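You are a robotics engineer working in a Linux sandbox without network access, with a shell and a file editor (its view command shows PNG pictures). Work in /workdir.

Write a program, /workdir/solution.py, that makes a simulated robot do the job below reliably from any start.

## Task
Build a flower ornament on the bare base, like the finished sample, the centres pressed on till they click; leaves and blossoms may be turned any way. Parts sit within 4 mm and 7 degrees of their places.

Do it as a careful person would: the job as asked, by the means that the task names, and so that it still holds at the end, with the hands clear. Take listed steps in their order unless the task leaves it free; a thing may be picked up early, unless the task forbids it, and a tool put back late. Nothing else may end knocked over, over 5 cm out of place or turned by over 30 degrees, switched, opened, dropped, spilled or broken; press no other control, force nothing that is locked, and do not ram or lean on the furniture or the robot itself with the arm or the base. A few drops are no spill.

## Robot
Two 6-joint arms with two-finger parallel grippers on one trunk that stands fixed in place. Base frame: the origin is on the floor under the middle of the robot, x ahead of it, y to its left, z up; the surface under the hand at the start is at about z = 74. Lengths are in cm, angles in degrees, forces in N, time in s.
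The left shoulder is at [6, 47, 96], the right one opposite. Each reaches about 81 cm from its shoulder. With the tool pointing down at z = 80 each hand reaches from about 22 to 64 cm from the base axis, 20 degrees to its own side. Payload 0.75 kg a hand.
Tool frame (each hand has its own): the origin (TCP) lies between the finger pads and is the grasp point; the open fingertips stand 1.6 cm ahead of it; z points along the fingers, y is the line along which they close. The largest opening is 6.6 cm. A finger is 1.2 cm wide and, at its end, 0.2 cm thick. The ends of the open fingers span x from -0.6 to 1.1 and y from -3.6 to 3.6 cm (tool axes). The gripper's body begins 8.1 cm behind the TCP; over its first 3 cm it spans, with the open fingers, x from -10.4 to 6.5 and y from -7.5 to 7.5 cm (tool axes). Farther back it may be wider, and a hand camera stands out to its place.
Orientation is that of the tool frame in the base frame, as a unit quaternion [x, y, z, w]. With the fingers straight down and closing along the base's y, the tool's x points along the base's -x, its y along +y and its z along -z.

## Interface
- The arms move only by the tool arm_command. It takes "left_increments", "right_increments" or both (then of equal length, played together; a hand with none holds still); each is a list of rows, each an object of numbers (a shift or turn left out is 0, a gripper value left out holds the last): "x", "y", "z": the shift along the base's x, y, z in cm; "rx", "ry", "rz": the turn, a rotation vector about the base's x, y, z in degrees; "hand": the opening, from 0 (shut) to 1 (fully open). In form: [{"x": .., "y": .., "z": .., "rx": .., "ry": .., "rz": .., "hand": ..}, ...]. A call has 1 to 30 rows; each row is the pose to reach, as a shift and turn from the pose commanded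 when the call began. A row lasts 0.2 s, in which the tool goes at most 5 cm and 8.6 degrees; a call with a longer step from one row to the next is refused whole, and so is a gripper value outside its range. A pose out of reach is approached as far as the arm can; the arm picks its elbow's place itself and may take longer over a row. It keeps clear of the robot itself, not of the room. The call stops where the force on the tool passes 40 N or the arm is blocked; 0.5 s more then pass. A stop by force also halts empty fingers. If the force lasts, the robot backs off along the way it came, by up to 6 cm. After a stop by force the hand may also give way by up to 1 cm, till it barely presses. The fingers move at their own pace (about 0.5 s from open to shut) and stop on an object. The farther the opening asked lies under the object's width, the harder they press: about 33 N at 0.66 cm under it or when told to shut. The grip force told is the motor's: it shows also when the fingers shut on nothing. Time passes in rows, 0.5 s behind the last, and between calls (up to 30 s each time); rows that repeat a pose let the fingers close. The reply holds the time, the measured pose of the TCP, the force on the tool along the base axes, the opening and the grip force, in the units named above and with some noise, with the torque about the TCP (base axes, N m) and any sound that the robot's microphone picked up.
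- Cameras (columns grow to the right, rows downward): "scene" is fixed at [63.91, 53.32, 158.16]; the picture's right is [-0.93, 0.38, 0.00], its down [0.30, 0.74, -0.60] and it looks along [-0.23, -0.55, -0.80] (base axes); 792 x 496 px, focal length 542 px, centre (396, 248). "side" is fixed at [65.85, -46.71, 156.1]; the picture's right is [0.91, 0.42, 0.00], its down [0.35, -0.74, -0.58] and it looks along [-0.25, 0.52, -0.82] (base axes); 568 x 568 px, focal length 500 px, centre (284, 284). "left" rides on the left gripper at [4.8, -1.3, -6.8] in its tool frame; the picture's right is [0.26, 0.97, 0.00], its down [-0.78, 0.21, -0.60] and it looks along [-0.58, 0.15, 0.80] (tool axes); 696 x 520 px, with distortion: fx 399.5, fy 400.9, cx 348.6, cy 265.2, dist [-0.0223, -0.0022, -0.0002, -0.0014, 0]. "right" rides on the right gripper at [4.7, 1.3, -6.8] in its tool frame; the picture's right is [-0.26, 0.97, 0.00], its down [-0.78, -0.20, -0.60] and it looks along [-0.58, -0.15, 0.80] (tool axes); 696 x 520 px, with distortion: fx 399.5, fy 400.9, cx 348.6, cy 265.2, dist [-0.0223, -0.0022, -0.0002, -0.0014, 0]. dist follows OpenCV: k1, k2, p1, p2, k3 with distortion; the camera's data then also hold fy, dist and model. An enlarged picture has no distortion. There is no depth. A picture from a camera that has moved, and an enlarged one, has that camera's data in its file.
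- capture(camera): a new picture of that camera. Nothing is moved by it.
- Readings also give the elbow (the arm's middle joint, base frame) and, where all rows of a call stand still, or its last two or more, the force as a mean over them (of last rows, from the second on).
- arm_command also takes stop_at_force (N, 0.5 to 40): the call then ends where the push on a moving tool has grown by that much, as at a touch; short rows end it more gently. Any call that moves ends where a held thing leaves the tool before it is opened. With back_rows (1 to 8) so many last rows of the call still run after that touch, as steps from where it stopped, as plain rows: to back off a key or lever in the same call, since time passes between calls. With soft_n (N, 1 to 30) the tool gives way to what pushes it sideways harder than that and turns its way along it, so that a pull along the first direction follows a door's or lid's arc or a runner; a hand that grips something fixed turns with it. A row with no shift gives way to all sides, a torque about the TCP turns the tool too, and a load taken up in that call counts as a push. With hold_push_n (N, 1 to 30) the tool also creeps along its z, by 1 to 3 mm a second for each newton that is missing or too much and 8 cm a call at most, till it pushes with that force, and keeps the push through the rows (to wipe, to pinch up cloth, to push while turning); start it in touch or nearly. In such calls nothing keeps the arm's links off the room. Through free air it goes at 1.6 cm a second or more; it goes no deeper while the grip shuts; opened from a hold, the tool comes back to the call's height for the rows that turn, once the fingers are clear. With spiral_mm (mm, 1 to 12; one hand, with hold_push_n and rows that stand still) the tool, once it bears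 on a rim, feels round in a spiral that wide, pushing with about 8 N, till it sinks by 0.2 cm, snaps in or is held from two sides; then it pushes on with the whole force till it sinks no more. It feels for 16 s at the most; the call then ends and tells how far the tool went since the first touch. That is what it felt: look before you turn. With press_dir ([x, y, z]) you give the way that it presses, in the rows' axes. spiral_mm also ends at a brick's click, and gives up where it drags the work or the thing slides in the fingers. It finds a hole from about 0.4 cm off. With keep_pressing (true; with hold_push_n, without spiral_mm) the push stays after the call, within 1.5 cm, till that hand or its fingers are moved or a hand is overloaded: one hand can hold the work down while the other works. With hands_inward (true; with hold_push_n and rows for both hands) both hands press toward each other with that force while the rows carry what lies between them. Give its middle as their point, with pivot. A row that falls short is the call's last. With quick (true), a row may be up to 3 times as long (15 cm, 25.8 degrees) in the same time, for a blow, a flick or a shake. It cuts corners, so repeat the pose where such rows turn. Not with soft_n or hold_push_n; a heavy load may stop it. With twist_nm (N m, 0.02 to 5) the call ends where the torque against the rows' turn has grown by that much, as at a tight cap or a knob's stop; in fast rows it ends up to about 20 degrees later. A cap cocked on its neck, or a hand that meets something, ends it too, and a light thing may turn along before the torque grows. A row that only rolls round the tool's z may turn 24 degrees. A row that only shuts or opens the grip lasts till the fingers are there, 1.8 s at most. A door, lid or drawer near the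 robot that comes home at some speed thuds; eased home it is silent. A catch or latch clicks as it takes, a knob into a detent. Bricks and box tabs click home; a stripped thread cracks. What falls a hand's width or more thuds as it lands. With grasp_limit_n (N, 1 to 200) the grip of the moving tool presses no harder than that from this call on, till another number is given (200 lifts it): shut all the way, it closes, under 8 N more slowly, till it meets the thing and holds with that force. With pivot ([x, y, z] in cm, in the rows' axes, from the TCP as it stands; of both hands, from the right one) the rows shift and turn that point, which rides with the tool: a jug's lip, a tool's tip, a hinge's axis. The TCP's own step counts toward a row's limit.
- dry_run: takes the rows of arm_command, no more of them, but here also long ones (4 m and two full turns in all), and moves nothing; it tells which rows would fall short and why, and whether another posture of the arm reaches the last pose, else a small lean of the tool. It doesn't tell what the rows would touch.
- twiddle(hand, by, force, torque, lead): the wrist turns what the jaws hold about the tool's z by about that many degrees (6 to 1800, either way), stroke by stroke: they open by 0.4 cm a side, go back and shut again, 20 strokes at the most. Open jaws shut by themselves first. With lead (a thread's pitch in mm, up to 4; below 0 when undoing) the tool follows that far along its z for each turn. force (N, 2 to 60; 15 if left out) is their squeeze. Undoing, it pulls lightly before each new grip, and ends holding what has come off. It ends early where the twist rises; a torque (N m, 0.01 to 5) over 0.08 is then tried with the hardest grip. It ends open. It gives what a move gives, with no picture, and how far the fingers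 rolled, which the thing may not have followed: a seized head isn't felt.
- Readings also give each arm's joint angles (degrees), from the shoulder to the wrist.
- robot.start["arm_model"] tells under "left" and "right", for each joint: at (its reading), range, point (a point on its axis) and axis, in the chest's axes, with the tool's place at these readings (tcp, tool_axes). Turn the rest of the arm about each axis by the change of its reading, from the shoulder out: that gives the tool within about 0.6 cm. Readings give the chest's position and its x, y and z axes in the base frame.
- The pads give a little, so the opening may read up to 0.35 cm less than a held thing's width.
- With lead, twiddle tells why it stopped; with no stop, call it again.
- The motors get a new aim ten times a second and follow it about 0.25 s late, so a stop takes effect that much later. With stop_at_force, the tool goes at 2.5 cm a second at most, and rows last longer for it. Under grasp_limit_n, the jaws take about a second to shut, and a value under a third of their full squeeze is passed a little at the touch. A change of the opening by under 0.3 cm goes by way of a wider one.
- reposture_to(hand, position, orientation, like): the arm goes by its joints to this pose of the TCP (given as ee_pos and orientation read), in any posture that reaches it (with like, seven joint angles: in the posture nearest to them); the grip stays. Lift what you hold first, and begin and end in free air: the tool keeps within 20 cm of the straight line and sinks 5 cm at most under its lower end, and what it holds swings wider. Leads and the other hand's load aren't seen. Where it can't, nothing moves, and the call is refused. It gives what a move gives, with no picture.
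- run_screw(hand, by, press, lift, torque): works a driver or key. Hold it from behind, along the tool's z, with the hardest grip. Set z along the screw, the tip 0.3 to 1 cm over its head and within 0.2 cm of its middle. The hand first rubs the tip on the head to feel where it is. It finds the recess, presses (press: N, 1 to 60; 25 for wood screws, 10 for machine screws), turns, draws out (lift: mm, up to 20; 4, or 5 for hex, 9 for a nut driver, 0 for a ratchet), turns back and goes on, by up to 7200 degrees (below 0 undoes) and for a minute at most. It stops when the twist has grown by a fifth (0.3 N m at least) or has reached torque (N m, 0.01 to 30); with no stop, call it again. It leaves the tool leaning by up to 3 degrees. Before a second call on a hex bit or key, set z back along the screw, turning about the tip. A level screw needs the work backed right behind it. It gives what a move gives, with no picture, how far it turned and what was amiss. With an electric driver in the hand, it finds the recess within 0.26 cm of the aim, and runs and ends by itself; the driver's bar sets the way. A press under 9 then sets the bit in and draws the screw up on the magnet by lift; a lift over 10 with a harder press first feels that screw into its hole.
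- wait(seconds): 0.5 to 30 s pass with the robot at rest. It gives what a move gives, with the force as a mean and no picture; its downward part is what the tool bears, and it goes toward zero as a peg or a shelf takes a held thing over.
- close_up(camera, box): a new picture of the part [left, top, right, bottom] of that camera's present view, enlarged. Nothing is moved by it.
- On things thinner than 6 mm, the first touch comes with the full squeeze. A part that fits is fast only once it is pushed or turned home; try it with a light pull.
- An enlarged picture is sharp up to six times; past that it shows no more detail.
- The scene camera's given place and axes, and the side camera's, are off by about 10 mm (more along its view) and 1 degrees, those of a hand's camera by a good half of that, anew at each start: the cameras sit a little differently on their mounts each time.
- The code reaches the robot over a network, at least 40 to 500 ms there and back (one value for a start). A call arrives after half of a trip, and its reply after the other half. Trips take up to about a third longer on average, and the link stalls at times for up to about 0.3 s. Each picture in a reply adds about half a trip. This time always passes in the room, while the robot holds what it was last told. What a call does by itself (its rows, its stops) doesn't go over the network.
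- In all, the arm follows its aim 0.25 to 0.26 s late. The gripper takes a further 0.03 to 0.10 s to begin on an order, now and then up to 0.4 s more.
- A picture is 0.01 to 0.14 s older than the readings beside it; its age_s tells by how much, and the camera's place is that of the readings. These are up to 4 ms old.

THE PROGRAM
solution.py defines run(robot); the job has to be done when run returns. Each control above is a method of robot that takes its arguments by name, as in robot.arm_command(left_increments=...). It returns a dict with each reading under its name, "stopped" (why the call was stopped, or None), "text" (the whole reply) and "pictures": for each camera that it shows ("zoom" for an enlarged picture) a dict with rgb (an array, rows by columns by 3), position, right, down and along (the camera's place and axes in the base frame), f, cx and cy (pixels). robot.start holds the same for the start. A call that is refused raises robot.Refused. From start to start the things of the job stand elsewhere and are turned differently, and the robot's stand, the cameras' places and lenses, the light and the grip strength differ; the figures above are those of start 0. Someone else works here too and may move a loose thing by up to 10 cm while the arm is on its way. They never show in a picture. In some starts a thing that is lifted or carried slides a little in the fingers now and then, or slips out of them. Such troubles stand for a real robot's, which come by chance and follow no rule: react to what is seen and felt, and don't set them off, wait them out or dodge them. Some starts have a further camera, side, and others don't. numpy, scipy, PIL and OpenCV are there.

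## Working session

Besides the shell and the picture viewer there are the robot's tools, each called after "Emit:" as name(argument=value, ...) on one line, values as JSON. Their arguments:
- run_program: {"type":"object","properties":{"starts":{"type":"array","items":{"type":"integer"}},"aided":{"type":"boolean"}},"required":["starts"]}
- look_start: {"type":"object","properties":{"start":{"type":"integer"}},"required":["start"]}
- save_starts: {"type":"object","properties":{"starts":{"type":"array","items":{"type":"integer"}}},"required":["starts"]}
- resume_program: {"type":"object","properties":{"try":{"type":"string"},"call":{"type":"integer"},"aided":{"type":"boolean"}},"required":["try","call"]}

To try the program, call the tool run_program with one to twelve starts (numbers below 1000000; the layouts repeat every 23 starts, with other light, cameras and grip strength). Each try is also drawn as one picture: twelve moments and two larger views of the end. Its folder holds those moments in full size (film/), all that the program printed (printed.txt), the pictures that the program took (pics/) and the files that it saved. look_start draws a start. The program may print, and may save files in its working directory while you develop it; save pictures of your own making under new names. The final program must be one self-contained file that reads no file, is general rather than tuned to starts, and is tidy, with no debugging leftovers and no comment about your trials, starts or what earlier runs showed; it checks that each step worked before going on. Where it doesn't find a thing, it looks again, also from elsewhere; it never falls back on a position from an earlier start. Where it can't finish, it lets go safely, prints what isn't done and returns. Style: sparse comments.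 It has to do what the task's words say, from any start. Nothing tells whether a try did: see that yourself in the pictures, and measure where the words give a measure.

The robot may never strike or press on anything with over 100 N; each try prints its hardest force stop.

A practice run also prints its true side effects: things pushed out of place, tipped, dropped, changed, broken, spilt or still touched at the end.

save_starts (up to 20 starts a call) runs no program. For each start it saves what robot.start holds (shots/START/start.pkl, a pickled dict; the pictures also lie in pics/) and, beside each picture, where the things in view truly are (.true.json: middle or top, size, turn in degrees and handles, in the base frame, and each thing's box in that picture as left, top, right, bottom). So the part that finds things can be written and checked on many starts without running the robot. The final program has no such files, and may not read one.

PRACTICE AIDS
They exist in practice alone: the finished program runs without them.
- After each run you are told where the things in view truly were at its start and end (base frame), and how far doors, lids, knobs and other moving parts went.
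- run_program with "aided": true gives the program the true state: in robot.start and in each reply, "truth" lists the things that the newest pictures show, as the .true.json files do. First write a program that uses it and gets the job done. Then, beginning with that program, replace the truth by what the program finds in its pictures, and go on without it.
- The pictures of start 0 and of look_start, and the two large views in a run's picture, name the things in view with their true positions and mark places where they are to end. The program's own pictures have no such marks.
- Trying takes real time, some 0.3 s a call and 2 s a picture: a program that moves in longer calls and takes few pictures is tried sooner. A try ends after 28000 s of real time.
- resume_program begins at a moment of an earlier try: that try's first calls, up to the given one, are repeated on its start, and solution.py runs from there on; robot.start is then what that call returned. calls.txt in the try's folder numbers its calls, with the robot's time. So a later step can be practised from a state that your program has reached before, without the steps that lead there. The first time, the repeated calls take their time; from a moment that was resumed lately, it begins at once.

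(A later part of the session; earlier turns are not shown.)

```bash
cd /workdir && cat src/40_calibration.py src/45_space.py src/50_finding.py
```

```text
# ---------------------------------------------------------------- calibration

def whitener(covariance):
    return np.linalg.inv(np.linalg.cholesky(covariance))


class Calibration:
    """Finds the joint offsets and camera mounts of both arms from their pictures of the base and the fingers."""

    def __init__(self, arms, base):
        self.arms, self.base, self.guess = list(arms), base.copy(), base.copy()
        self.views, self.fingers = [], {}

    def add_view(self, arm, picture, camera):
        """camera: a body that was fitted to the base at its present estimate."""
        read = camera_pose(picture) @ inverse(arm.nominal_mount) @ inverse(arm.kin.forward(arm.q))
        self.views.append((arm, read, arm.q, arm.kin.load(arm.q), inverse(self.base) @ camera.T,
                           whitener(camera.spread + doubt(0.03, 0.1))))

    def add_fingers(self, arm, camera):
        self.fingers[arm] = (camera.local, whitener(camera.spread + doubt(0.02, 0.2)))

    def solve(self):
        def unpack(x):
            fixes = {arm: x[3 + 16 * i:19 + 16 * i] * Arm.UNSURE for i, arm in enumerate(self.arms)}
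            return self.guess @ pose([3 * x[0], 3 * x[1], 0], yawed(3 * x[2])), fixes

        def errors(x):
            base, fixes = unpack(x)
            mounts = {arm: arm.nominal_mount @ moved_by(fixes[arm][10:]) for arm in self.arms}
            rows = [white @ difference(base @ seen, read @ arm.kin.forward(q + arm.offsets(load, fixes[arm])) @ mounts[arm])
                    for arm, read, q, load, seen, white in self.views]
            return np.array(rows + [white @ difference(seen, mounts[arm]) for arm, (seen, white) in self.fingers.items()])

        shift = difference(self.guess, self.base)
        x = np.r_[shift[:2] / 3, np.degrees(shift[5]) / 3, np.concatenate([arm.fix / Arm.UNSURE for arm in self.arms])]
        for step in range(4):
            e = errors(x)
            J = np.stack([(errors(x + 1e-4 * d) - e) / 1e-4 for d in np.eye(len(x))], -1).reshape(-1, len(x))
            w = np.repeat(1 / (1 + (e ** 2).sum(1) / 16 * (step > 0)), 6)
            x = x - np.linalg.solve(J.T @ (J * w[:, None]) + np.eye(len(x)), J.T @ (w * e.ravel()) + x)
        self.base, fixes = unpack(x)
        for arm in self.arms:
            arm.fix = fixes[arm]
        return np.linalg.norm(errors(x), axis=1)


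def white_balance(picture):
    """Gains that turn the table to a middle grey."""
    view = View(picture, Body(camera_pose(picture)), np.ones(3))
    spots = np.array([(x, y, TABLE) for x in np.arange(22, 68, 0.7) for y in np.arange(-30, 30, 0.7)])
    uv, depth = view.project(spots)
    uv = uv[view.inside(uv, 2) & (depth > 1)].astype(int)
    colours = cv2.blur(view.rgb, (3, 3))[uv[:, 1], uv[:, 0]] + 0.004 if len(uv) > 200 else view.rgb[::8, ::8].reshape(-1, 3) + 0.004
    colours = colours[colours.mean(1) > 0.6 * np.percentile(colours.mean(1), 50)]
    tint = np.log(colours / colours.mean(1, keepdims=True))
    for keep in (70, 60):
        off = np.linalg.norm(tint - np.median(tint, 0), axis=1)
        near = off <= np.percentile(off, keep)
        colours, tint = colours[near], tint[near]
    return 0.5 / np.median(colours.mean(1)) / np.exp(np.median(tint, 0))


def fit_fingers(arm, pictures, opening):
    """The camera's place in the tool frame, from the fingers in the mean of several pictures."""
    mean = np.mean([p["rgb"] / np.median(p["rgb"]) for p in pictures], 0) * 128
    picture, best = dict(pictures[0], rgb=mean), None
    fingers, camera = Body(np.eye(4), shape=gripper(opening), colour="dark"), Body(arm.mount)
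    view = View(picture, camera, np.ones(3))
    for depth in np.arange(-2.4, 2.5, 0.6):
        view.camera = Body(arm.nominal_mount @ pose([0, 0, depth]), doubt((0.5, 0.5, 1.0), 0.7))
        scan(view, fingers, 1.8)
        view.camera.prior = arm.nominal_mount
        fit([(view, fingers)], (0.4, 0.3, 0.2, 0.1, 0.05, 0.03))
        score, length = agreement(view, fingers)
        if length > 6 and (best is None or score > best[0]):
            best = (score, view.camera)
    return best or (0.0, None)


# ---------------------------------------------------------------- keeping clear

class Part(Body):
    """A piece of the kit. Its parent is nothing while it is loose, a hand while it is held, else what it sits on."""

    def __init__(self, kind, colour, T, length=None):
        super().__init__(T, doubt((0.6, 0.6, 0.1), (0.3, 0.3, 10)), None, STEMS[length] if length else SHAPES[kind], colour)
        self.kind, self.length, self.flat, self.score, self.seat = kind, length, length is None, 0.0, None


def balls_of(bodies):
    return np.vstack([[0, 0, 0, 0.0]] + [np.column_stack([apply(b.T, b.shape.balls[:, :3]), b.shape.balls[:, 3]]) for b in bodies])


def arm_balls(arm, joints, opening, room):
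    tool, points, _ = arm.kin.frames(joints)
    hand = ([(0, y, -9.2, 3.2) for y in (-5.5, -2, 2, 5.5)] + [(x, 0, -10.3, 3.0) for x in (-5, -8.5)] + [(4.7, 0, -7.3, 2.4)]
            + [(0, 0, z, 4.0) for z in (-13.5, -17, -20.5)]
            + [(0.3, s * (opening / 2 + 0.55 * r), z, r) for s in (1, -1) for z, r in ((1, 0.7), (-0.4, 1.2), (-2.4, 1.9), (-5.2, 2.8))])
    hand = np.array(hand)
    links = np.vstack([np.linspace(points[1], points[2], 6), np.linspace(points[2], points[3], 7)])
    return np.vstack([np.column_stack([apply(tool, hand[:, :3]), hand[:, 3] + room]),
                      np.column_stack([links, np.full(len(links), 4.5 + room)])])


def segment_distance(points, a, b):
    t = np.clip((points - a) @ (b - a) / ((b - a) @ (b - a)), 0, 1)
    return np.linalg.norm(points - a - t[:, None] * (b - a), axis=1)


class Room:
    """What one arm has to keep clear of, with its fingers so far open and this load (balls in the tool frame)."""

    def __init__(self, arm, balls, opening, load=None):
        self.arm, self.balls, self.load = arm, balls, load
        low, high, self.extra = hand_boxes(opening)
        self.middle, self.half = (low + high)[:, None] / 2, (high - low)[:, None] / 2
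        self.corners = corners(low, high)

    def clearance(self, joints, tips=0.0):
        """The least distance to anything; tips: how much nearer the fingertips may come to the table and the base."""
        tool, points, _ = self.arm.kin.frames(joints)
        local = apply(inverse(tool), self.balls[:, :3])
        near = np.linalg.norm(local - [0, 0, -8], axis=1) < 24
        local, radius = local[near], self.balls[near, 3]
        gaps = np.linalg.norm(np.maximum(np.abs(local - self.middle) - self.half, 0), axis=2) - radius
        floor = apply(tool, self.corners)[..., 2].min(1) - TABLE
        gaps[4:8] += tips * (self.balls[near, 2] + radius < TABLE + BASE_TOP + 0.05)
        floor[4:8] += tips
        least = [5.0, (np.minimum(gaps.min(1, initial=9), floor) - self.extra).min(),
                 (segment_distance(self.balls[:, :3], points[2], points[3]) - self.balls[:, 3]).min() - 5]
        if self.load is not None:
            least.append((np.linalg.norm(local - self.load[:, None, :3], axis=2) - radius - self.load[:, 3:]).min(initial=9))
            least.append((apply(tool, self.load[:, :3])[:, 2] - self.load[:, 3]).min() - TABLE)
        return float(min(least))

    def free(self, a, b, start, goal):
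        """Whether the way between two postures is clear; less room is asked near the ends of the whole route."""
        n = int(np.abs(b - a) @ [55, 50, 45, 15, 20, 10] / 1.8) + 2
        for i in sorted(range(1, n + 1), key=lambda i: -(i & -i)):
            joints = a + (b - a) * i / n
            place = self.arm.kin.forward(joints)[:3, 3]
            wanted = min([2.2] + [room - 0.3 + 0.12 * np.linalg.norm(place - end) for end, room in (start, goal)])
            if self.clearance(joints) < wanted:
                return False
        return True

    def route(self, a, b):
        """Postures to pass between a and b, or None."""
        kin = self.arm.kin
        ends = [(kin.forward(q)[:3, 3], self.clearance(q)) for q in (a, b)]

        def raised(q, up, back):
            T = kin.forward(q)
            wrist = T[:3, 3] - kin.hand * T[:3, 2] - kin.shoulder
            for more in (0, 3, 6, 10):
                higher = kin.solve(shifted(T, up * UP - (back + more) * toward(heading(wrist))), q)
                if higher is not None and ease(kin, higher, 0) > -3:
                    return higher if np.abs(higher - q)[3] < 0.6 else np.r_[higher[:3], q[3:]]

        ways = [(0, 0), (4, 0), (8, 0), (13, 0), (6, 6), (19, 3), (13, 12), (25, 8), (3, 10)]
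        first, last = ([q if way == (0, 0) else raised(q, *way) for way in ways] for q in (a, b))
        first = [q for q in first if q is a or (q is not None and self.free(a, q, *ends))]
        last = [q for q in last if q is b or (q is not None and self.free(q, b, *ends))]
        pairs = sorted(itertools.product(first, last), key=lambda p: np.abs(p[0] - a)[:3].sum() + np.abs(p[1] - b)[:3].sum())
        for p, q in pairs:
            if self.free(p, q, *ends):
                return [via for via in (p, q) if via is not a and via is not b]
        home = rest_posture(self.arm)
        p = next((q for q in first if self.free(q, home, *ends)), None)
        q = next((q for q in last if self.free(home, q, *ends)), None)
        return None if p is None or q is None else [via for via in (p, home, q) if via is not a and via is not b]


def ease(kin, joints, least_bend=11.0):
    """0 for a comfortable posture, less for one near the end of reach or with a stretched or twisted wrist."""
    if joints is None or np.any(joints < kin.limits[:, 0] + 0.06) or np.any(joints > kin.limits[:, 1] - 0.06):
        return -99.0
    elbow, roll, bend = np.degrees([joints[2] - kin.kink, abs(joints[3]), abs(joints[4])])
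    if elbow < 27 or bend < least_bend or roll > 115:
        return -99.0
    return -(1.5 * ramp(elbow, 50, 27) ** 2 + 0.6 * ramp(roll, 25, 100) + ramp(bend, 2 * least_bend + 1, least_bend)
             + 0.8 * ramp(elbow, 125, 160))


def radial(arm, point):
    return heading(np.asarray(point) - arm.kin.shoulder)


def rest_posture(arm):
    place = arm.kin.shoulder + [17, 9 * arm.kin.side, 11]
    return arm.kin.solve(pose(place, tool_axes(radial(arm, place), 5)))


# ---------------------------------------------------------------- finding things in a view

def table_grid(step, far=78.0):
    x, y = np.meshgrid(np.arange(15, far, step), np.arange(-45, 45, step), indexing="ij")
    return np.stack([x, y, np.full(x.shape, TABLE)], -1)


def laid_out(view, image, points):
    """What a picture shows at a grid of points, and which of them it has in view."""
    uv, depth = view.project(points)
    seen = view.inside(uv, 2) & (depth > 3)
    return pick_pixels(image, uv) * seen, seen


def peaks(score, least, apart, most):
    score, found = score.copy(), []
    while len(found) < most and score.max() > least:
        i, j = np.unravel_index(np.argmax(score), score.shape)
        found.append((i, j))
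        cv2.circle(score, (int(j), int(i)), int(apart), -1.0, -1)
    return found


def frame_mean(values, seen, inner, outer):
    """The mean of what is seen between two squares round each cell, with these half widths in cells."""
    def total(layer, half):
        return cv2.boxFilter(np.float32(layer), -1, (2 * half + 1,) * 2, normalize=False, borderType=cv2.BORDER_CONSTANT) if half else 0
    area = (2 * outer + 1) ** 2 - (inner > 0) * (2 * inner + 1) ** 2
    return (total(values * seen, outer) - total(values * seen, inner)) / np.maximum(total(seen, outer) - total(seen, inner), 0.5 * area)


def slab_guesses(view):
    """Rough poses of the clay slabs in a view."""
    grid = table_grid(0.5, 98) + 2 * UP
    clay = laid_out(view, view.likeness("clay"), grid)[0]
    around, yaws, scores = np.moveaxis(np.mgrid[-36:37, -36:37], 0, -1) * 0.5, np.arange(0, 180, 5), []
    for yaw in yaws:
        out = (np.abs(around @ yawed(yaw)[:2, :2]) - [14, 5.3]).max(-1)
        top, rim = out < 0, (out > 1) & (out < 3)
        scores.append(cv2.filter2D(clay, -1, np.float32(top / top.sum() - 0.7 * rim / rim.sum()), borderType=cv2.BORDER_CONSTANT))
    best, score, found = np.argmax(scores, 0), np.max(scores, 0), []
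    while score.max() > 0.25 and len(found) < 3:
        k = np.unravel_index(np.argmax(score), score.shape)
        found.append(pose(grid[k] - 2 * UP, yawed(yaws[best[k]])))
        score[np.all(np.abs(apply(inverse(found[-1]), grid)[..., :2]) < [24, 10], -1)] = 0
    return found


def colour_at(view, image, points):
    values, seen = laid_out(view, image, np.asarray(points)[None])
    return float(values.sum() / max(seen.sum(), 1))


def hole_darkness(view, T):
    spots = np.vstack([ring(0.25, BASE_TOP, *hole, n=6) for hole, _, _ in FLOWERS])
    return -colour_at(view, np.log(view.hsv[..., 2] + 0.02), apply(T, spots))


def bloom(view, T):
    """How much of the finished flowers shows on a slab at this pose."""
    return np.mean([colour_at(view, view.likeness(colour), apply(T, ring(1.9, FOOT + length - 1, *hole)))
                    for hole, length, colour in FLOWERS if colour != "white"])


def spots_of(view, kind, colour):
    """Places on the table where the colour stands out in a patch of the part's size."""
    inner, outer = {"blossom": (7, 13), "leaf": (4, 11), "heart": (5, 11), "centre": (2, 7)}[kind]
    grid = table_grid(0.25) + 0.7 * UP
    like, seen = laid_out(view, view.likeness(colour), grid)
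    rays = grid - view.camera.T[:3, 3]
    far = np.linalg.norm(rays, axis=2)
    seen &= (rays[..., 2] < -0.3 * far) & (view.f > 4 * far)

    def contrast(layer):
        return frame_mean(layer, seen, 0, inner) - frame_mean(layer, seen, outer, outer + 3)

    if colour == "white":
        light = np.log(laid_out(view, view.rgb.min(2), grid)[0] + 0.02) + 0.7
        lit_around = np.max([np.roll(frame_mean(light, seen, 0, 3), np.int32(17 * toward(a)[:2]), (0, 1)) for a in range(0, 360, 45)], 0)
        score = (frame_mean(like, seen, 0, inner) > 0.4) * (1.5 * contrast(light) + frame_mean(light, seen, 0, inner) - lit_around)
    else:
        score = contrast(like)
    return [grid[k] - 0.7 * UP for k in peaks(score * seen, 0.33, outer, 3 if kind == "blossom" else 8)]


def stem_spots(views):
    """Places where most views show something green and upright."""
    grid, votes, count = table_grid(0.25), 0, 0.4
    for view in views:
        levels = [laid_out(view, view.likeness("green"), grid + z * UP) for z in np.linspace(BASE_TOP + 0.5, 8.3, 5)]
        seen = np.all([s for _, s in levels], 0)
        votes, count = votes + seen * np.mean([like for like, _ in levels], 0) ** 2, count + seen
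        view.cache.clear()
    return [grid[k] for k in peaks(cv2.GaussianBlur(np.float32(votes / count), (0, 0), 1.5), 0.3, 13, 12)]


def all_turns(part, step=12):
    return np.arange(-PERIOD[part.kind] / 2, PERIOD[part.kind] / 2, step) if PERIOD[part.kind] else (0,)


def mean_agreement(views, body):
    """The agreement over several views, and the longest stretch of outline that one of them shows."""
    shares, lengths = np.transpose([agreement(view, body) for view in views])
    return float(shares @ lengths / (lengths.sum() + 1e-6)), float(lengths.max())


def likelihood(view, part):
    """How sure it is that a view shows this part just here, from 0 to 1."""
    share, length = agreement(view, part)
    if part.kind == "centre":
        top = apply(part.T, np.vstack([ring(0.2, 1.3, n=4), ring(0.7, 1.1, n=8)]))
        share *= ramp(colour_at(view, np.maximum(view.likeness("yellow"), view.hsv[..., 2] > 0.9), top), 0.5, 0.9)
    return share * min(1, length / (4 * part.shape.radius))
```

```bash
cd /workdir && cat src/55_bench.py src/60_planning.py
```

```text
# ---------------------------------------------------------------- what is on the table

SURE = 0.8
KIT = ([("blossom", colour) for _, _, colour in FLOWERS] + [("heart", colour) for _, colour in HEARTS]
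       + [("leaf", "green"), ("centre", "yellow")])


class Bench:
    """The cameras, the arms, and all that is known of the things on the table."""

    def __init__(self, robot):
        self.robot, self.lenses = robot, robot.start["pictures"]
        self.arms = [Arm(robot, hand) for hand in HANDS]
        self.gain = {name: white_balance(picture) for name, picture in self.lenses.items()}
        self.fixed = {name: Body(camera_pose(p), doubt(1.2, 1.2)) for name, p in self.lenses.items() if name not in HANDS}
        self.base, self.pegs, self.sample, self.sockets, self.parts, self.tried = None, [], [], [], [], []
        self.lookouts = {arm: lookouts(arm) for arm in self.arms}

    def other(self, arm):
        return self.arms[arm is self.arms[0]]

    def loose(self):
        return [part for part in self.parts if part.parent is None]

    def things(self):
        return ([self.base] if self.base else []) + self.pegs + self.sample + self.sockets + self.parts

    def look(self, eye, points=None):
        """A view from an arm or from a fixed camera, enlarged on these points."""
        riding = isinstance(eye, Arm)
        name = eye.hand if riding else eye
        lens = self.lenses[name]
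        size = np.array(lens["rgb"].shape[1::-1])
        low, width = np.zeros(2), size
        if points is not None:
            local = apply(inverse(eye.T @ eye.mount if riding else self.fixed[eye].T), points)
            uv = [lens["cx"], lens["cy"]] + lens["f"] * local[:, :2] / np.maximum(local[:, 2:], 1)
            uv = np.clip(uv, 0, size)
            width = np.clip((np.ptp(uv, axis=0) / size).max(), 1 / 6, 1) * size
            low = np.clip((uv.min(0) + uv.max(0) - width) / 2, 0, size - width)
        picture = self.robot.close_up(camera=name, box=[int(v) for v in (*low, *(low + width))])["pictures"]["zoom"]
        if riding:
            eye.read = camera_pose(picture) @ inverse(eye.nominal_mount)
        hands = [body for arm in self.arms for body in arm.bodies()]
        return View(picture, Body(eye.mount, None, eye.frame) if riding else self.fixed[eye], self.gain[name], self.things() + hands)

    # moving

    def room(self, arm, opening=None, without=(), alone=False):
        other = self.other(arm)
        balls = balls_of([body for body in self.things() if body is not arm.held and body not in without])
        if not alone:
            balls = np.vstack([balls, arm_balls(other, other.joints, other.opening, 1.0)])
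        load = None if arm.held is None or arm.held in without else arm.held.shape.balls.copy()
        if load is not None:
            load[:, :3] = apply(arm.held.local, load[:, :3])
        return Room(arm, balls, arm.opening if opening is None else opening, load)

    def travel(self, arm, joints, opening=None, rest=2):
        """Takes an arm to a posture, clear of all things; the other arm makes way if it has to."""
        widest = max(arm.opening, opening or 0)
        for attempt in range(2):
            room = self.room(arm, widest)
            free = room.clearance(joints) > self.room(arm, widest, alone=True).clearance(joints) - 1e-6 or room.clearance(joints) > 1.5
            way = room.route(arm.joints, joints) if free else None
            if way is not None:
                reply = arm.follow([q for via in way for q in (via, via)] + [joints], opening, rest)
                if reply["stopped"]:
                    raise Failed("the arm was stopped: " + str(reply["stopped"]))
                return
            if attempt == 0:
                self.park(self.other(arm))
        raise Failed("no free way")

    def park(self, arm):
        home = rest_posture(arm)
        if np.abs(arm.joints - home).max() > 0.15:
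            way = self.room(arm).route(arm.joints, home)
            if way is None:
                raise Failed("no free way")
            arm.follow([q for via in way for q in (via, via)] + [home])

    # finding the base, and learning the arms' errors from it

    def find_base(self, views):
        """Tells the bare base from the sample by its flowers, and its front from its back by its holes."""
        about, slabs = pose(R=yawed(180)), []
        for eye, wide in views:
            for guess in slab_guesses(wide):
                view = self.look(eye, apply(guess, BASE.cloud * [1.3, 1.8, 1]))
                view.camera, view.blockers = Body(view.camera.T), []
                slab = Body(guess, doubt((2, 2, 1), (1.2, 1.2, 6)), None, BASE, "clay")
                scan(view, slab, 3, range(-9, 10, 3))
                fit([(view, slab)], (1, 0.6, 0.4, 0.25, 0.15))
                flowers, T = max(((bloom(wide, T), T) for T in (slab.T, slab.T @ about)), key=lambda pair: pair[0])
                if flowers < 0.3:
                    slab.local = slab.prior = max(slab.T, slab.T @ about, key=lambda T: hole_darkness(view, T))
                    fit([(view, slab)], (0.25, 0.15, 0.1))
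                    T = slab.T
                share, length = agreement(view, slab)
                slabs.append((share * min(length, 80), flowers, pose([*T[:2, 3], TABLE], yawed(heading(T[:3, 0]))), view))
                log("slab", eye if isinstance(eye, str) else eye.hand, T[:3, 3], heading(T[:3, 0]), share, length, flowers)  #D
        slabs.sort(key=lambda slab: -slab[0])
        sample = next((T for score, flowers, T, _ in slabs if flowers >= 0.3 and score > 12), None)
        if sample is not None:
            self.sample = ornament(sample)
        bare = [T for score, flowers, T, _ in slabs if flowers < 0.3 and score > 32
                and (sample is None or flat(T[:3, 3] - sample[:3, 3]) > 9)]
        return bare[0] if bare else None

    def set_base(self, T):
        if self.base is None:
            self.base = Body(T, None, None, BASE, "clay")
            self.pegs = [Body(pose([*peg, BASE_TOP]), None, self.base, PEG, "wood") for peg, _ in HEARTS]
        self.base.local, self.base.prior = T.copy(), T.copy()

    def register(self, view, covariance, radius):
        """Fits the view's camera to the base; tells whether the base was well seen."""
        camera, view.camera = view.camera, Body(view.camera.T, covariance)
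        base = Body(self.base.T, None, None, BASE, "clay")
        blockers, view.blockers = view.blockers, [b for b in view.blockers if b is not self.base]
        if camera.parent:
            view.blockers = [Body(inverse(camera.local), None, view.camera, b.shape) for b in blockers if b.parent is camera.parent]
        scan(view, base, radius)
        fit([(view, base)], (1.2, 0.8, 0.5, 0.3, 0.15, 0.08, 0.05))
        share, length = agreement(view, base)
        log("  register", share, length)  #D
        view.blockers = blockers
        if share < 0.6 or length < 25:
            view.camera = camera
        return view.camera is not camera

    def calibrate(self):
        """Shows the base to each hand camera from many postures; gives those views."""
        calibration, views = Calibration(self.arms, self.base.T), []
        for arm in self.arms:
            pictures, good = [], 0
            for joints in base_lookouts(self.lookouts[arm], self.base.T, arm.joints):
                self.travel(arm, joints)
                view = self.look(arm)
                pictures.append(view.picture)
                views.append((view, arm, arm.read, arm.q))
                if self.register(view, doubt(2, 4), 6 if good < 3 else 2.5):
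                    calibration.add_view(arm, view.picture, view.camera)
                    good += 1
                view.cache.clear()
                if len(pictures) % 4 == 0:
                    share, camera = fit_fingers(arm, pictures, arm.opening)
                    log("  fingers", share)  #D
                    if share > 0.5:
                        calibration.add_fingers(arm, camera)
                if good:
                    left = calibration.solve()
                    log("  left", left)  #D
                    self.set_base(calibration.base)
                if good >= 7 and len(pictures) % 4 == 0 and arm in calibration.fingers:
                    break
            log("fix", np.degrees(arm.fix[:10]), arm.fix[10:13], np.degrees(arm.fix[13:]))  #D
            self.park(arm)
            if good < 4:
                raise Failed(f"the {arm.hand} camera did not make out the base")
        for view, arm, read, q in views:
            frame = Body(arm.true(read, q))
            view.camera, view.blockers = Body(arm.mount, None, frame), [Body(np.eye(4), None, frame, gripper(arm.opening))]
        return [view for view, *_ in views]

    # finding the loose parts

    def taken(self, place):
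        """Whether a place lies under the base or the sample."""
        return any(np.all(np.abs(apply(inverse(slab.T), place)[:2]) < [14.5, 5.8]) for slab in [self.base] + self.sample[:1])

    def lying_at(self, place):
        return [p for p in self.loose() if p.flat and flat(p.T[:3, 3] - place) < 1.6 + 0.5 * p.shape.radius]

    def lacking(self):
        """The flat parts of the kit that are not all known for sure."""
        return [(kind, colour) for kind, colour in KIT if (4 if kind in ("leaf", "centre") else 1)
                > sum(p.kind == kind and p.colour == colour and (p.score > SURE or p.parent is not None) for p in self.parts)]

    def detect(self, view):
        """Adds the lacking flat parts that a view shows."""
        view = copy.copy(view)
        view.camera = Body(view.camera.T)
        view.blockers = [b for b in view.blockers if b.shape.balls.size == 0] + [b for b in self.things() if b.parent or not b.flat]
        for kind, colour in self.lacking():
            spots = np.reshape(spots_of(view, kind, colour), (-1, 3))
            for spot, behind in zip(spots, hidden(view, None, spots + 0.7 * UP)):
                px = view.f / view.project(spot)[1]
                tried = sum(c == colour and flat(at - spot) < 1.5 and px < 1.4 * then for c, at, then in self.tried)
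                if behind or tried >= 3 or self.taken(spot) or any(p.score > SURE for p in self.lying_at(spot)):
                    continue
                self.tried.append((colour, spot, px))
                part = Part(kind, colour, pose(spot))
                if scan(view, part, 1.3, all_turns(part)) > 0.3:
                    fit([(view, part)], (0.3, 0.2, 0.12, 0.08))
                    part.score = likelihood(view, part) * min(1, 0.5 + px / 22)
                log("  spot", kind, colour, part.T[:2, 3], heading(part.T[:3, 0]), px, part.score)  #D
                near = self.lying_at(part.T[:3, 3])
                if part.score > max([0.5] + [p.score for p in near]):
                    self.parts = [p for p in self.parts if p not in near] + [part]
        view.cache.clear()

    def detect_stems(self, views):
        """Replaces the stems that are taken to stand in the rack by those that the views show."""
        lengths = [n for n in STEMS if not any(p.length == n and p.parent for p in self.parts)]
        self.parts = [p for p in self.parts if p.parent or not p.length]
        found = []
        for spot in stem_spots(views):
            if self.taken(spot):
                continue
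            ends = spot + np.outer([BASE_TOP, 16], UP)
            best = sorted((v for v in views if v.inside(v.project(ends)[0], 5).all() and v.project(ends)[1].min() > 5),
                          key=lambda v: -np.linalg.norm(np.subtract(*v.project(ends)[0])))[:4]
            best = [copy.copy(view) for view in best]
            for view in best:
                view.camera = Body(view.camera.T, doubt(0.1, 0.1))
                view.blockers = [Body(pose(spot), shape=SOCKET), self.base] + [b for b in view.blockers if b.shape.balls.size == 0]
            for length in lengths if best else ():
                stem = Part("stem", "green", pose(spot + FOOT * UP), length)
                fit([(view, stem) for view in best], (0.5, 0.3, 0.2, 0.1))
                stem.score = mean_agreement(best, stem)[0]
                log("  stem", spot, length, stem.T[:2, 3], stem.score, len(best))  #D
                found.append(stem)
            for view in best:
                view.cache.clear()
        for stem in sorted(found, key=lambda s: -s.score):
            if stem.score > 0.45 and not any(p.length and (p.length == stem.length or flat(p.T[:3, 3] - stem.T[:3, 3]) < 2.5) for p in self.parts):
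                self.parts.append(stem)
        stems = [p.T[:3, 3] * [1, 1, 0] + TABLE * UP for p in self.loose() if p.length]
        if len(stems) > 1:
            along = heading(stems[0] - max(stems, key=lambda p: flat(p - stems[0])))
            self.sockets = [Body(pose(p, yawed(along)), shape=SOCKET) for p in stems]

    def tiles(self, name):
        """Enlarged views that together cover the table, as far as a fixed camera sees it."""
        for x, y in itertools.product((32, 61), (-28, 0, 28)):
            tile = np.array([(x + i * 18, y + j * 17.5, TABLE) for i in (-1, 1) for j in (-1, 1)])
            if self.lacking():
                yield self.look(name, tile)

    def survey(self):
        for arm in self.arms:
            self.park(arm)
        wide = [(name, self.look(name)) for name in self.fixed]
        T = self.find_base(wide)
        for arm in self.arms * 2:
            if T is None:
                self.travel(arm, base_lookouts(self.lookouts[arm], pose([50, 0, TABLE]), arm.joints)[1 + len(wide)])
                wide.append((arm, self.look(arm)))
                T = self.find_base(wide[-1:])
                self.park(arm)
        if T is None:
            raise Failed("the bare base was not found")
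        self.set_base(T)
        views = self.calibrate()
        for name in self.fixed:
            view = self.look(name, apply(self.base.T, BASE.cloud * [1.4, 2, 1]))
            if self.register(view, doubt(1.2, 1.2), 5):
                self.fixed[name].local = view.camera.T
        self.detect_stems(views + [view for eye, view in wide if eye in self.fixed])
        for view in views:
            self.detect(view)
        for view in itertools.chain(*map(self.tiles, self.fixed)):
            self.detect(view)


def ornament(T):
    """The bodies of a finished ornament at this pose."""
    bodies = [Body(T, shape=BASE)] + [Body(T @ pose([*peg, BASE_TOP]), shape=SHAPES["heart"]) for peg, _ in HEARTS]
    for hole, length, _ in FLOWERS:
        bodies.append(Body(T @ pose([*hole, FOOT]), shape=STEMS[length]))
        bodies += [Body(T @ pose([*hole, FOOT + length - down]), shape=SHAPES[kind])
                   for kind, down in (("blossom", COLLAR), ("blossom", SHOULDER), ("centre", SHOULDER - BLOSSOM_HEIGHT))]
    return bodies


def lookouts(arm):
    """Postures high over the table, each with its camera's pose."""
    found = []
    for far, side, height, tilt, turned in itertools.product(range(26, 70, 8), range(-10, 101, 12), (97, 104), (-20, 0, 20, 40), (-35, 0, 35)):
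        azimuth = arm.kin.side * side
        place = arm.kin.shoulder * [1, 1, 0] + far * toward(azimuth) + height * UP
        if place[0] < 18 or place[0] > 60 or abs(place[1]) > 45:
            continue
        T = pose(place, tool_axes(azimuth + turned, tilt))
        joints = arm.kin.solve(T)
        if ease(arm.kin, joints) > -1.2:
            found.append((joints, T @ arm.mount))
    return found


def in_sight(camera, points):
    """Which points a hand camera shows, clear of its own hand, and how far off they are."""
    local = apply(inverse(camera), points)
    x, y = (local[..., k] / np.maximum(local[..., 2], 0.1) for k in (0, 1))
    return (np.abs(x) < 0.82) & (y > -0.6) & (y < 0.1), np.linalg.norm(local, axis=-1)


def base_lookouts(postures, base, now):
    """Postures that show the base and differ as much as they can, in batches of four that are quick to visit."""
    points, pool = apply(base, BASE.cloud), []
    for joints, camera in postures:
        seen, far = in_sight(camera, points)
        if seen.mean() > 0.7 and far.mean() < 46:
            pool.append(joints)
    chosen = [min(pool, key=lambda q: np.abs(q - np.mean(pool, 0)).sum())]
    while len(chosen) < 12:
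        chosen.append(max(pool, key=lambda q: min(np.linalg.norm((q - c) * [2, 2, 2, 1, 1, 0.5]) for c in chosen)))
    tour = chosen[:1]
    for batch in (chosen[1:8], chosen[8:]):
        while batch:
            tour.append(batch.pop(int(np.argmin([np.abs(q - tour[-1]).max() for q in batch]))))
    return tour


# ---------------------------------------------------------------- choosing how to hold and to place

PAD = np.array([0.55, 0, 1.35])
FINGER_ENDS = np.array([(0.92, 0, 1.66), (-0.08, 0, 1.66)])
NEVER = -50.0


class Seat:
    """A place for a part: its pose on the base, on a stem's seat or on the table, and how far it slides on."""

    def __init__(self, kind, colour, on, local, travel, length=None):
        self.kind, self.colour, self.on, self.local, self.travel, self.length = kind, colour, on, local, travel, length
        self.part, self.turns = None, kind != "heart" and on is not None

    @property
    def host(self):
        return self.on.part if isinstance(self.on, Seat) else self.on

    @property
    def T(self):
        return self.local if self.on is None else (self.host or self.on).T @ self.local

    def __str__(self):
        flower = self.on if isinstance(self.on, Seat) else self
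        return f"the {self.colour} heart" if self.kind == "heart" else f"the {self.kind} of the {flower.length} cm stem"


def seats_on(base):
    seats = [Seat("heart", colour, base, pose([*peg, BASE_TOP]), PEG_TOP - BASE_TOP) for peg, colour in HEARTS]
    for hole, length, colour in FLOWERS:
        stem = Seat("stem", "green", base, pose([*hole, FOOT]), BASE_TOP - FOOT, length)
        seats += [stem, Seat("leaf", "green", stem, pose([0, 0, length - COLLAR]), COLLAR),
                  Seat("blossom", colour, stem, pose([0, 0, length - SHOULDER]), SHOULDER),
                  Seat("centre", "yellow", stem, pose([0, 0, length - SHOULDER + BLOSSOM_HEIGHT]), SHOULDER - BLOSSOM_HEIGHT)]
    return seats


def holds(part):
    """Ways to take hold: the direction of approach in the part's frame, where along it the pads touch, and a merit."""
    if part.kind == "blossom":
        return [(36 * k, 0.57 * (-1) ** k, 0.0) for k in range(10)]
    if part.kind == "leaf":
        return [(end + off, 0.0, -(off / 35) ** 2) for end in (0, 180) for off in (0, 15, -15, 28, -28, 38, -38)]
    if part.kind == "heart":
        ways = ((90, 0.64, 10), (-90, -0.64, 10), (42, -0.39, 14), (138, -0.39, 14), (-138, 0.39, 14), (-42, 0.39, 14))
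        return [(along + k * play, at, -0.8 * abs(k)) for along, at, play in ways for k in (0, 1, -1)]
    return [(along, 0.0, 0.0) for along in range(0, 360, 12)]


def tilts(part):
    """How the fingers may lean, each with its merit."""
    if part.length:
        return [(tilt, -((tilt - 40) / 45) ** 2) for tilt in (15, 27, 38, 47, 55, 63, 72, 82)]
    return [(tilt, -((tilt - 24) / 24) ** 2) for tilt in (0, 10, 19, 27, 34, 40, 45, 50)]


def grasp(part, hold, tilt):
    """The tool's pose in the part's frame, and the width between the fingers."""
    along, at, _ = hold
    R = tool_axes(along, tilt)
    if part.length:
        return pose((part.length - 3.7) * UP - R @ PAD, R), 1.17
    across = np.vstack(part.shape.pieces) @ R[:, 1]
    place = at * toward(along) + (across.max() + across.min()) / 2 * R[:, 1] - R @ PAD
    place[2] = (0.3 if part.kind == "centre" else 0.16) - (FINGER_ENDS @ R[2]).min()
    return pose(place, R), float(np.ptp(across))


def opening_for(width):
    return min(6.6, width + 2.0)


def merit(room, T, near=None):
    """How good a pose is to work in: 0 at best, under NEVER where it will not do."""
    joints = room.arm.kin.solve(T, near)
    comfort = ease(room.arm.kin, joints)
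    if comfort < NEVER:
        return comfort
    gap = room.clearance(joints, 1.2)
    return -99.0 if gap < 0.15 else comfort - 2.5 * ramp(gap, 1.3, 0.15) ** 2


def lookout_over(room, T):
    """A posture back from a grasp, from which the hand camera shows the part."""
    along = toward(heading(T[:3, 1]) - 90)
    slope = np.degrees(np.arctan2(-T[2, 2], T[:3, 2] @ along)) - 36
    for more, far in ((22, 7.5), (36, 7.5), (10, 7.5), (48, 7.5), (30, 5.0), (55, 5.0)):
        rise = np.radians(slope + more)
        joints = room.arm.kin.solve(shifted(T, far * (np.sin(rise) * UP - np.cos(rise) * along)), room.arm.kin.solve(T))
        if ease(room.arm.kin, joints, 0) > NEVER and room.clearance(joints) > 0.8:
            return joints


class Planner:
    """Weighs the ways in which one part can be taken to its seat."""

    def __init__(self, bench, part, seat):
        self.bench, self.part, self.seat = bench, part, seat
        self.rooms, self.grasps = {}, {}

    def grasp(self, hold, tilt):
        if (hold, tilt) not in self.grasps:
            self.grasps[hold, tilt] = grasp(self.part, hold, tilt)
        return self.grasps[hold, tilt]

    def room(self, arm, width, seat=None):
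        key = (arm, round(width, 1), seat)
        if key not in self.rooms:
            self.rooms[key] = self.bench.room(arm, opening_for(width), [self.part] + own_bodies(self.bench, seat), alone=True)
        return self.rooms[key]

    def taking(self, arm, hold, tilt, T):
        inside, width = self.grasp(hold, tilt)
        room = self.room(arm, width)
        value = merit(room, T @ inside)
        if value > NEVER:
            value = min(value, merit(room, shifted(T @ inside, 3 * UP)))
        return value if value > NEVER and lookout_over(room, T @ inside) is not None else -99.0

    def putting(self, arm, hold, tilt, seat):
        inside, width = self.grasp(hold, tilt)
        return placement(self.room(arm, width, seat), inside, seat)[0]

    def takings(self):
        """For each arm and tilt, the best few holds on the part where it is."""
        for arm, (tilt, liking) in itertools.product(self.bench.arms, tilts(self.part)):
            found = [(self.taking(arm, hold, tilt, self.part.T) + hold[2] + liking, hold) for hold in holds(self.part)]
            for value, hold in sorted(found, reverse=True)[:6 if self.part.kind == "heart" else 1]:
                if value > NEVER:
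                    yield value, arm, hold, tilt

    def best(self):
        """The merit, arm, hold and tilt of the best way, and where it puts the part: on its seat, or down on the way."""
        takings = sorted(self.takings(), key=lambda way: -way[0])
        ways = [(value + self.putting(arm, hold, tilt, self.seat), arm, hold, tilt, self.seat) for value, arm, hold, tilt in takings]
        if max([way[0] for way in ways], default=-99) < -3.2:
            ways += self.relays(takings[:10])
        return max([way for way in ways if way[0] > NEVER], key=lambda way: way[0], default=None)

    def relays(self, takings):
        last = [(self.putting(arm, hold, tilt, self.seat) + hold[2] + liking, arm, hold, tilt) for arm in self.bench.arms
                for tilt, liking in tilts(self.part) for hold in holds(self.part)[:1 if self.seat.turns else None]]
        last = sorted((way for way in last if way[0] > NEVER), key=lambda way: -way[0])[:4]
        for stop in self.stops() if last else ():
            there = max([(value + self.putting(arm, hold, tilt, stop), arm, hold, tilt) for value, arm, hold, tilt in takings],
                        key=lambda way: way[0], default=[-99])
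            if there[0] > NEVER:
                on = max(value + self.taking(arm, other, tilt, stop.T) + (other[2] if self.seat.turns else 0) for value, arm, hold, tilt in last
                         for other in (holds(self.part) if self.seat.turns else [hold]))
                yield (0.6 * (there[0] + on) - 2.2 if on > NEVER else -99, *there[1:], stop)

    def stops(self):
        """Places to put the part down on the way: empty holes for a stem, free spots on the table for the others."""
        bench, part = self.bench, self.part
        if part.length:
            stems = [p.T[:3, 3] for p in bench.parts if p.length]
            stops = [Seat("stem", "green", bench.base, pose([*hole, FOOT]), BASE_TOP - FOOT, part.length) for hole, n, _ in FLOWERS if n != part.length]
            return [stop for stop in stops if min(flat(stop.T[:3, 3] - at) for at in stems) > 2]
        balls = balls_of([body for body in bench.things() if body is not part])
        grid = table_grid(1.0).reshape(-1, 3)
        grid = grid[(grid[:, 0] > 22) & (grid[:, 0] < 58) & (np.abs(grid[:, 1]) < 25)]
        gap = np.array([(np.linalg.norm(balls[:, :2] - spot[:2], axis=1) - balls[:, 3]).min() for spot in grid]) - part.shape.radius
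        worth = np.where(gap > 1, np.minimum(gap, 3.5) - 0.1 * np.linalg.norm((grid[:, :2] - [30, 0]) * [0.7, 1], axis=1), -99)
        spots = []
        while len(spots) < 6 and worth.max() > NEVER:
            spots.append(grid[np.argmax(worth)])
            worth[np.linalg.norm(grid - spots[-1], axis=1) < 7] = -99
        turns = {"heart": range(0, 360, 20), "leaf": range(0, 180, 15), "blossom": (0, 12, 24), "centre": (0,)}[part.kind]
        stops = [Seat(part.kind, part.colour, None, pose(spot, yawed(yaw)), 0.0) for spot in spots for yaw in turns]
        for stop in stops:
            stop.turns = part.kind == "centre"
        return stops


def own_bodies(bench, seat):
    """What the fingers straddle or just clear, by design, when they work at a seat."""
    if seat is None or seat.on is None:
        return []
    if seat.kind == "heart":
        return [min(bench.pegs, key=lambda peg: flat(peg.T[:3, 3] - seat.T[:3, 3]))]
    return [p for p in bench.parts if p is seat.host or (p.parent is seat.host and seat.host is not bench.base and seat.host)]


def placement(room, inside, seat):
    """The merit of the best turn for a part on its seat, and that turn; inside is the tool's pose in the part's frame."""
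    T, best = seat.T, (-99.0, 0.0)
    natural = radial(room.arm, T[:3, 3]) + 90 - heading((T @ inside)[:3, 1])
    for yaw in natural + np.arange(-72, 73, 9) if seat.turns else (0.0,):
        tool = T @ pose(R=yawed(yaw)) @ inside
        value = merit(room, tool)
        if value > best[0]:
            near = room.arm.kin.solve(tool)
            value = min([value] + [merit(room, shifted(tool, up * UP), near) for up in (seat.travel / 2 + 0.5, seat.travel + 2)])
            best = max(best, (value, yaw))
    return best
```

```bash
cd /workdir && cat dev.py devtail.py t3.py t4.py x1.py x2.py; ls runs; ls runs/013_start0* | head -30
```

```text
import glob,json,pickle,sys,os
exec(''.join(open(f).read() for f in sorted(glob.glob('/workdir/src/*.py'))))
if 'run' not in globals(): run=None
exec(open('/workdir/devtail.py').read())
_LOG=sys.stdout
from mont import mont
def truth(s):
    T={}
    for k in (s%23,s%23+23):
      for f in glob.glob(f'/workdir/shots/{k}/pics/*.true.json'):
        for t in json.load(open(f))['things']: T[(t['name'],tuple(t['centre']))]=t
    return list(T.values())
def tbase(s):
    t=[t for t in truth(s) if 'base' in t['name']][0]; return pose(t['centre'][:2]+[74],yawed(t['yaw']))
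def u8(im): return np.clip(im*255,0,255).astype(np.uint8)[...,::-1].copy()
def records(d):
    f=open(d+'/rec.pkl','rb'); S=pickle.load(f); L=[]
    while True:
        try: L.append(pickle.load(f))
        except Exception: return S,L
class Replay:
    """Gives back the recorded replies of a run, in order; skips pictures that are not asked for."""
    class Refused(Exception): pass
    def __init__(self,d):
        self.d=d; self.start,self.L=records(d); self.i=0
        F=sorted(glob.glob(d+'/pics/*_zoom.png'),key=lambda f:int(os.path.basename(f).split('_')[0]))
        self.files=dict(zip([i for i,l in enumerate(self.L) if l[0]=='close_up'],F))
    def reply(self,i):
        r=self.L[i][2]; _STATE['calls']=i+1; _STATE['time']=r.get('time',_STATE['time'])
        if r.get('truth'): _STATE['truth']=r['truth']
        return dict(r,pictures={c:dict(p,rgb=cv2.imread(self.files[i])[...,::-1].copy()) for c,p in r['pictures'].items()})
    def __getattr__(self,name):
        def call(**kw):
            while self.L[self.i][0]!=name or self.L[self.i][1].get('camera')!=kw.get('camera'):
                assert self.L[self.i][0]=='close_up',(self.i,self.L[self.i][0],name)
                self.i+=1
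            self.i+=1
            return self.reply(self.i-1)
        return call
class Mock:
    class Refused(Exception): pass
    def __init__(self,s): self.start=pickle.load(open(f'/workdir/shots/{s}/start.pkl','rb'))
def plot(series,w=620,h=400,title=''):
    im=np.full((h,w,3),255,np.uint8); Y=np.concatenate([np.ravel(s) for s in series]); lo,hi=Y.min()-1e-6,Y.max()+1e-6; cols=[(0,0,0),(0,0,220),(0,160,0),(220,0,0),(0,180,220),(200,0,200),(180,180,0),(120,120,120)]
    st=10**np.floor(np.log10((hi-lo)/2))
    for g in np.arange(np.ceil(lo/st)*st,hi,st):
        y=int(h-10-(g-lo)/(hi-lo)*(h-30)); cv2.line(im,(0,y),(w,y),(225,225,225)); cv2.putText(im,'%g'%round(g,4),(2,y),0,.35,(0,0,0))
    for s,c in zip(series,cols):
        p=np.column_stack([np.linspace(30,w-5,len(s)),h-10-(np.array(s)-lo)/(hi-lo)*(h-30)]).astype(np.int32); cv2.polylines(im,[p],False,c,1,cv2.LINE_AA)
        for u in p: cv2.circle(im,tuple(u.tolist()),2,c,-1)
    cv2.putText(im,title,(60,14),0,.5,(0,0,0)); return im


# ---- development only
import pickle, time, traceback
np.set_printoptions(precision=2, suppress=True, linewidth=200)
_LOG = None
_STATE = dict(calls=0, time=0.0, pic=0)
def log(*a):
    global _LOG
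    if _LOG is None: _LOG = open('log.txt', 'w')
    print('[%d %.0f]' % (_STATE['calls'], _STATE['time']), *[('%.2f' % x if isinstance(x, (float, np.floating)) else x) for x in a], file=_LOG, flush=True)
def draw(view, bodies, scale=1):
    im = np.clip(view.picture['rgb'] * view.gain * 255, 0, 255).astype(np.uint8)[..., ::-1].copy()
    if scale != 1: im = cv2.resize(im, None, fx=scale, fy=scale, interpolation=cv2.INTER_CUBIC)
    for b in bodies:
        P, uv, n, h = outline(view, b, 5.0)
        for u, k in zip(uv, h): cv2.circle(im, tuple(np.round(((u + .5) * scale - .5) * 16).astype(int).tolist()), 13, (0, 255, 255) if k else (255, 255, 0), -1, cv2.LINE_AA, 4)
    return im
def show(tag, view, bodies):
    import os
    os.makedirs('dbg', exist_ok=True)
    _STATE['pic'] += 1
    cv2.imwrite('dbg/%04d_%03d_%s.jpg' % (_STATE['calls'], _STATE['pic'], tag), draw(view, bodies), [1, 88])
class Recorder:
    def __init__(self, robot):
        self._r, self.start, self.Refused = robot, robot.start, robot.Refused
        self._f = open('rec.pkl', 'wb'); pickle.dump(robot.start, self._f)
    def __getattr__(self, name):
        def call(**kw):
            r = getattr(self._r, name)(**kw)
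            _STATE['calls'] += 1; _STATE['time'] = r.get('time', _STATE['time']); _STATE['last'] = r
            if r.get('truth'): _STATE['truth'] = r['truth']
            slim = dict(r, pictures={k: dict(p, rgb=None) for k, p in r.get('pictures', {}).items()})
            pickle.dump((name, kw, slim), self._f); self._f.flush()
            return r
        return call
_run = run
def run(robot):
    t = time.process_time()
    try: _run(Recorder(robot))
    except Exception: log(traceback.format_exc()); print(traceback.format_exc()[-600:])
    log('cpu', time.process_time() - t)
from dev import *
import time
def fake(s):
    b=Bench(Mock(s)); b.set_base(tbase(s)); n={'shortest':9.6,'short':11.6,'tall':13.6,'tallest':15.6}
    for a in b.arms:
        q=rest_posture(a); a.q=q; a.read=a.kin.forward(q)
    for t in truth(s):
        w=t['name'].split(); T=pose(t['centre'][:2]+[74],yawed(t['yaw']))
        if 'stem' in w:
            b.parts.append(Part('stem','green',shifted(T,FOOT*UP),n[w[0]])); b.sockets.append(Body(T,shape=SOCKET))
        for k in SHAPES:
            if k in w: b.parts.append(Part(k,{'leaf':'green','centre':'yellow'}.get(k,w[0]),T))
    p=b.lenses['scene']; v=View(p,Body(camera_pose(p)),b.gain['scene'])
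    G=[max((G,G@pose(R=yawed(180))),key=lambda G:bloom(v,G)) for G in slab_guesses(v)]; G=[g for g in G if g[0,3]>62 and abs(g[1,3])<30]
    if G: b.sample=ornament(G[0])
    return b
if __name__=='__main__':
  for s in map(int,sys.argv[1:]):
    b=fake(s); t=time.time(); out=[]
    for seat in seats_on(b.base):
        tag=''
        for leg in range(3):
            P=[p for p in b.parts if p.seat is None and (p.kind,p.colour,p.length)==(seat.kind,seat.colour,seat.length)]
            if not P: tag='?'; break
            W=[(Planner(b,p,seat).best(),p) for p in P]; W=[w for w in W if w[0]]
            if not W: tag+='NONE(%s)'%P[0].T[:2,3].round(); break
            (val,arm,hold,tilt,to),p=max(W,key=lambda w:w[0][0])
            pl=Planner(b,p,to); ins,w=pl.grasp(hold,tilt); yaw=placement(pl.room(arm,w,to),ins,to)[1]
            tag+='%s%d:%.1f%s'%(arm.hand[0].upper(),tilt,val,'' if to is seat else '>')
            p.parent=to.host; p.local=to.local@pose(R=yawed(yaw))
            if to is seat: p.seat=seat; seat.part=p; break
        if seat.part is None:
            if P: b.parts.remove(P[0])
            p=Part(seat.kind,seat.colour,seat.local,seat.length); p.parent=seat.host; p.seat=seat; seat.part=p; b.parts.append(p)
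        out.append(seat.kind[0]+' '+tag)
    print(s,'%.0fs'%(time.time()-t),' | '.join(out),flush=True)
from dev import *
for d in sorted(glob.glob('runs/013_*'),key=lambda d:int(d.split('start')[1])):
    s=int(d.split('start')[1]); R=pickle.load(open(d+'/survey.pkl','rb')); T=truth(s); B=tbase(s)
    e=difference(B,R['base']); out=[]; worst=0
    for k,c,l,P,sc in R['parts']:
        m=[t for t in T if k in t['name'] and (k not in('heart','blossom') or c in t['name'])]
        dd=min([flat(np.array(t['centre'])-P[:3,3]) for t in m],default=99)
        if dd>2 or sc<0.8: out.append('%s%s(%.0f,%.0f)%.2f%s'%(k[0],c[0],P[0,3],P[1,3],sc,'' if dd>2 else '*'))
        else: worst=max(worst,dd)
    L=open(d+'/log.txt').read()
    print(s,'base',(e*[1,1,1,57,57,57])[[0,1,5]],'worst %.1f'%worst,'sample',R['sample'] is not None,' '.join(out),'reg',min(float(l.split()[3]) for l in L.splitlines() if 'register' in l),L.splitlines()[-1])

def run(robot):
    b=Bench(robot); b.survey()
    log('base',b.base.T[:3,3],heading(b.base.T[:3,0]))
    for p in b.parts: log('part',p.kind,p.colour,p.length,p.T[:2,3],heading(p.T[:3,0]),p.score)
    pickle.dump(dict(base=b.base.T,sample=b.sample[0].T if b.sample else None,parts=[(p.kind,p.colour,p.length,p.T,p.score) for p in b.parts],fix=[a.fix for a in b.arms],fixed={k:v.T for k,v in b.fixed.items()}),open('survey.pkl','wb'))
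    print(b.lacking(),sum(not p.flat for p in b.parts))

def run(robot):
    b=Bench(robot); b.survey()
    for p in b.parts: log('part',p.kind,p.colour,p.length,p.T[:2,3],heading(p.T[:3,0]),p.score)
    a=b.arms[0]
    for tilt in (0,-20,-35,20,35,45,55,62,70,80):
        spot=np.array([60,35,74.]) if tilt>=20 else np.array([30,33,74.])
        R=tool_axes(radial(a,spot),tilt)
        low=max(-(FINGER_ENDS@R[2]).min(), -(np.array([[6.5,0,-6.2],[6.5,0,-8.1],[-10.4,0,-8.1]])@R[2]).min())
        q=a.kin.solve(pose(spot+(low+2)*UP,R))
        if q is None: log('no ik',tilt); continue
        a.follow([a.kin.solve(shifted(a.T,6*UP),a.joints)] if a.T[2,3]<85 else [a.joints]); a.follow([a.kin.solve(pose(spot+(low+8)*UP,R)),q],3.0,rest=2)
        c=a.command_now(); h=low+2; Z=[]
        for k in range(16):
            h-=0.6; q1=a.kin.solve(pose(spot+h*UP,R),q); ten=np.sign(q1-q)*a.BAND
            c1=a.command_for(q1,ten); a.send([c,c1,c1]); c=c1; q=q1
            T=a.T; Z.append(T[2,3]-74); t=np.degrees(np.arctan2(flat(T[:3,2]),-T[2,2]))*np.sign(tilt+.1)
            log('tilt',tilt,'cmd',h,'z',Z[-1],'t',t,'ends',(apply(T,FINGER_ENDS)[:,2]-74),'F',a.force,'roll',np.degrees(T[2,1]))
            if Z[-1]-h>0.9: break
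        a.tension=ten
        v=b.look('scene',apply(a.T,corners(np.array([-8,-8,-12.]),np.array([8,8,2.])))); show('t%d'%tilt,v,[])
        a.send([c,a.command_for(a.kin.solve(pose(spot+(low+2)*UP,R),q),-ten)]); a.tension=-ten
002_start1
004_start0
005_start0
006_start0
006_start12
006_start4
006_start9
007_start0
007_start10
007_start12
008_start0
008_start10
009_start0
009_start10
010_start0
010_start10
011_start0
012_start0
013_start1
013_start10
013_start11
013_start2
013_start3
013_start4
013_start5
013_start6
013_start7
013_start8
013_start9ls: cannot access 'runs/013_start0*': No such file or directory
```

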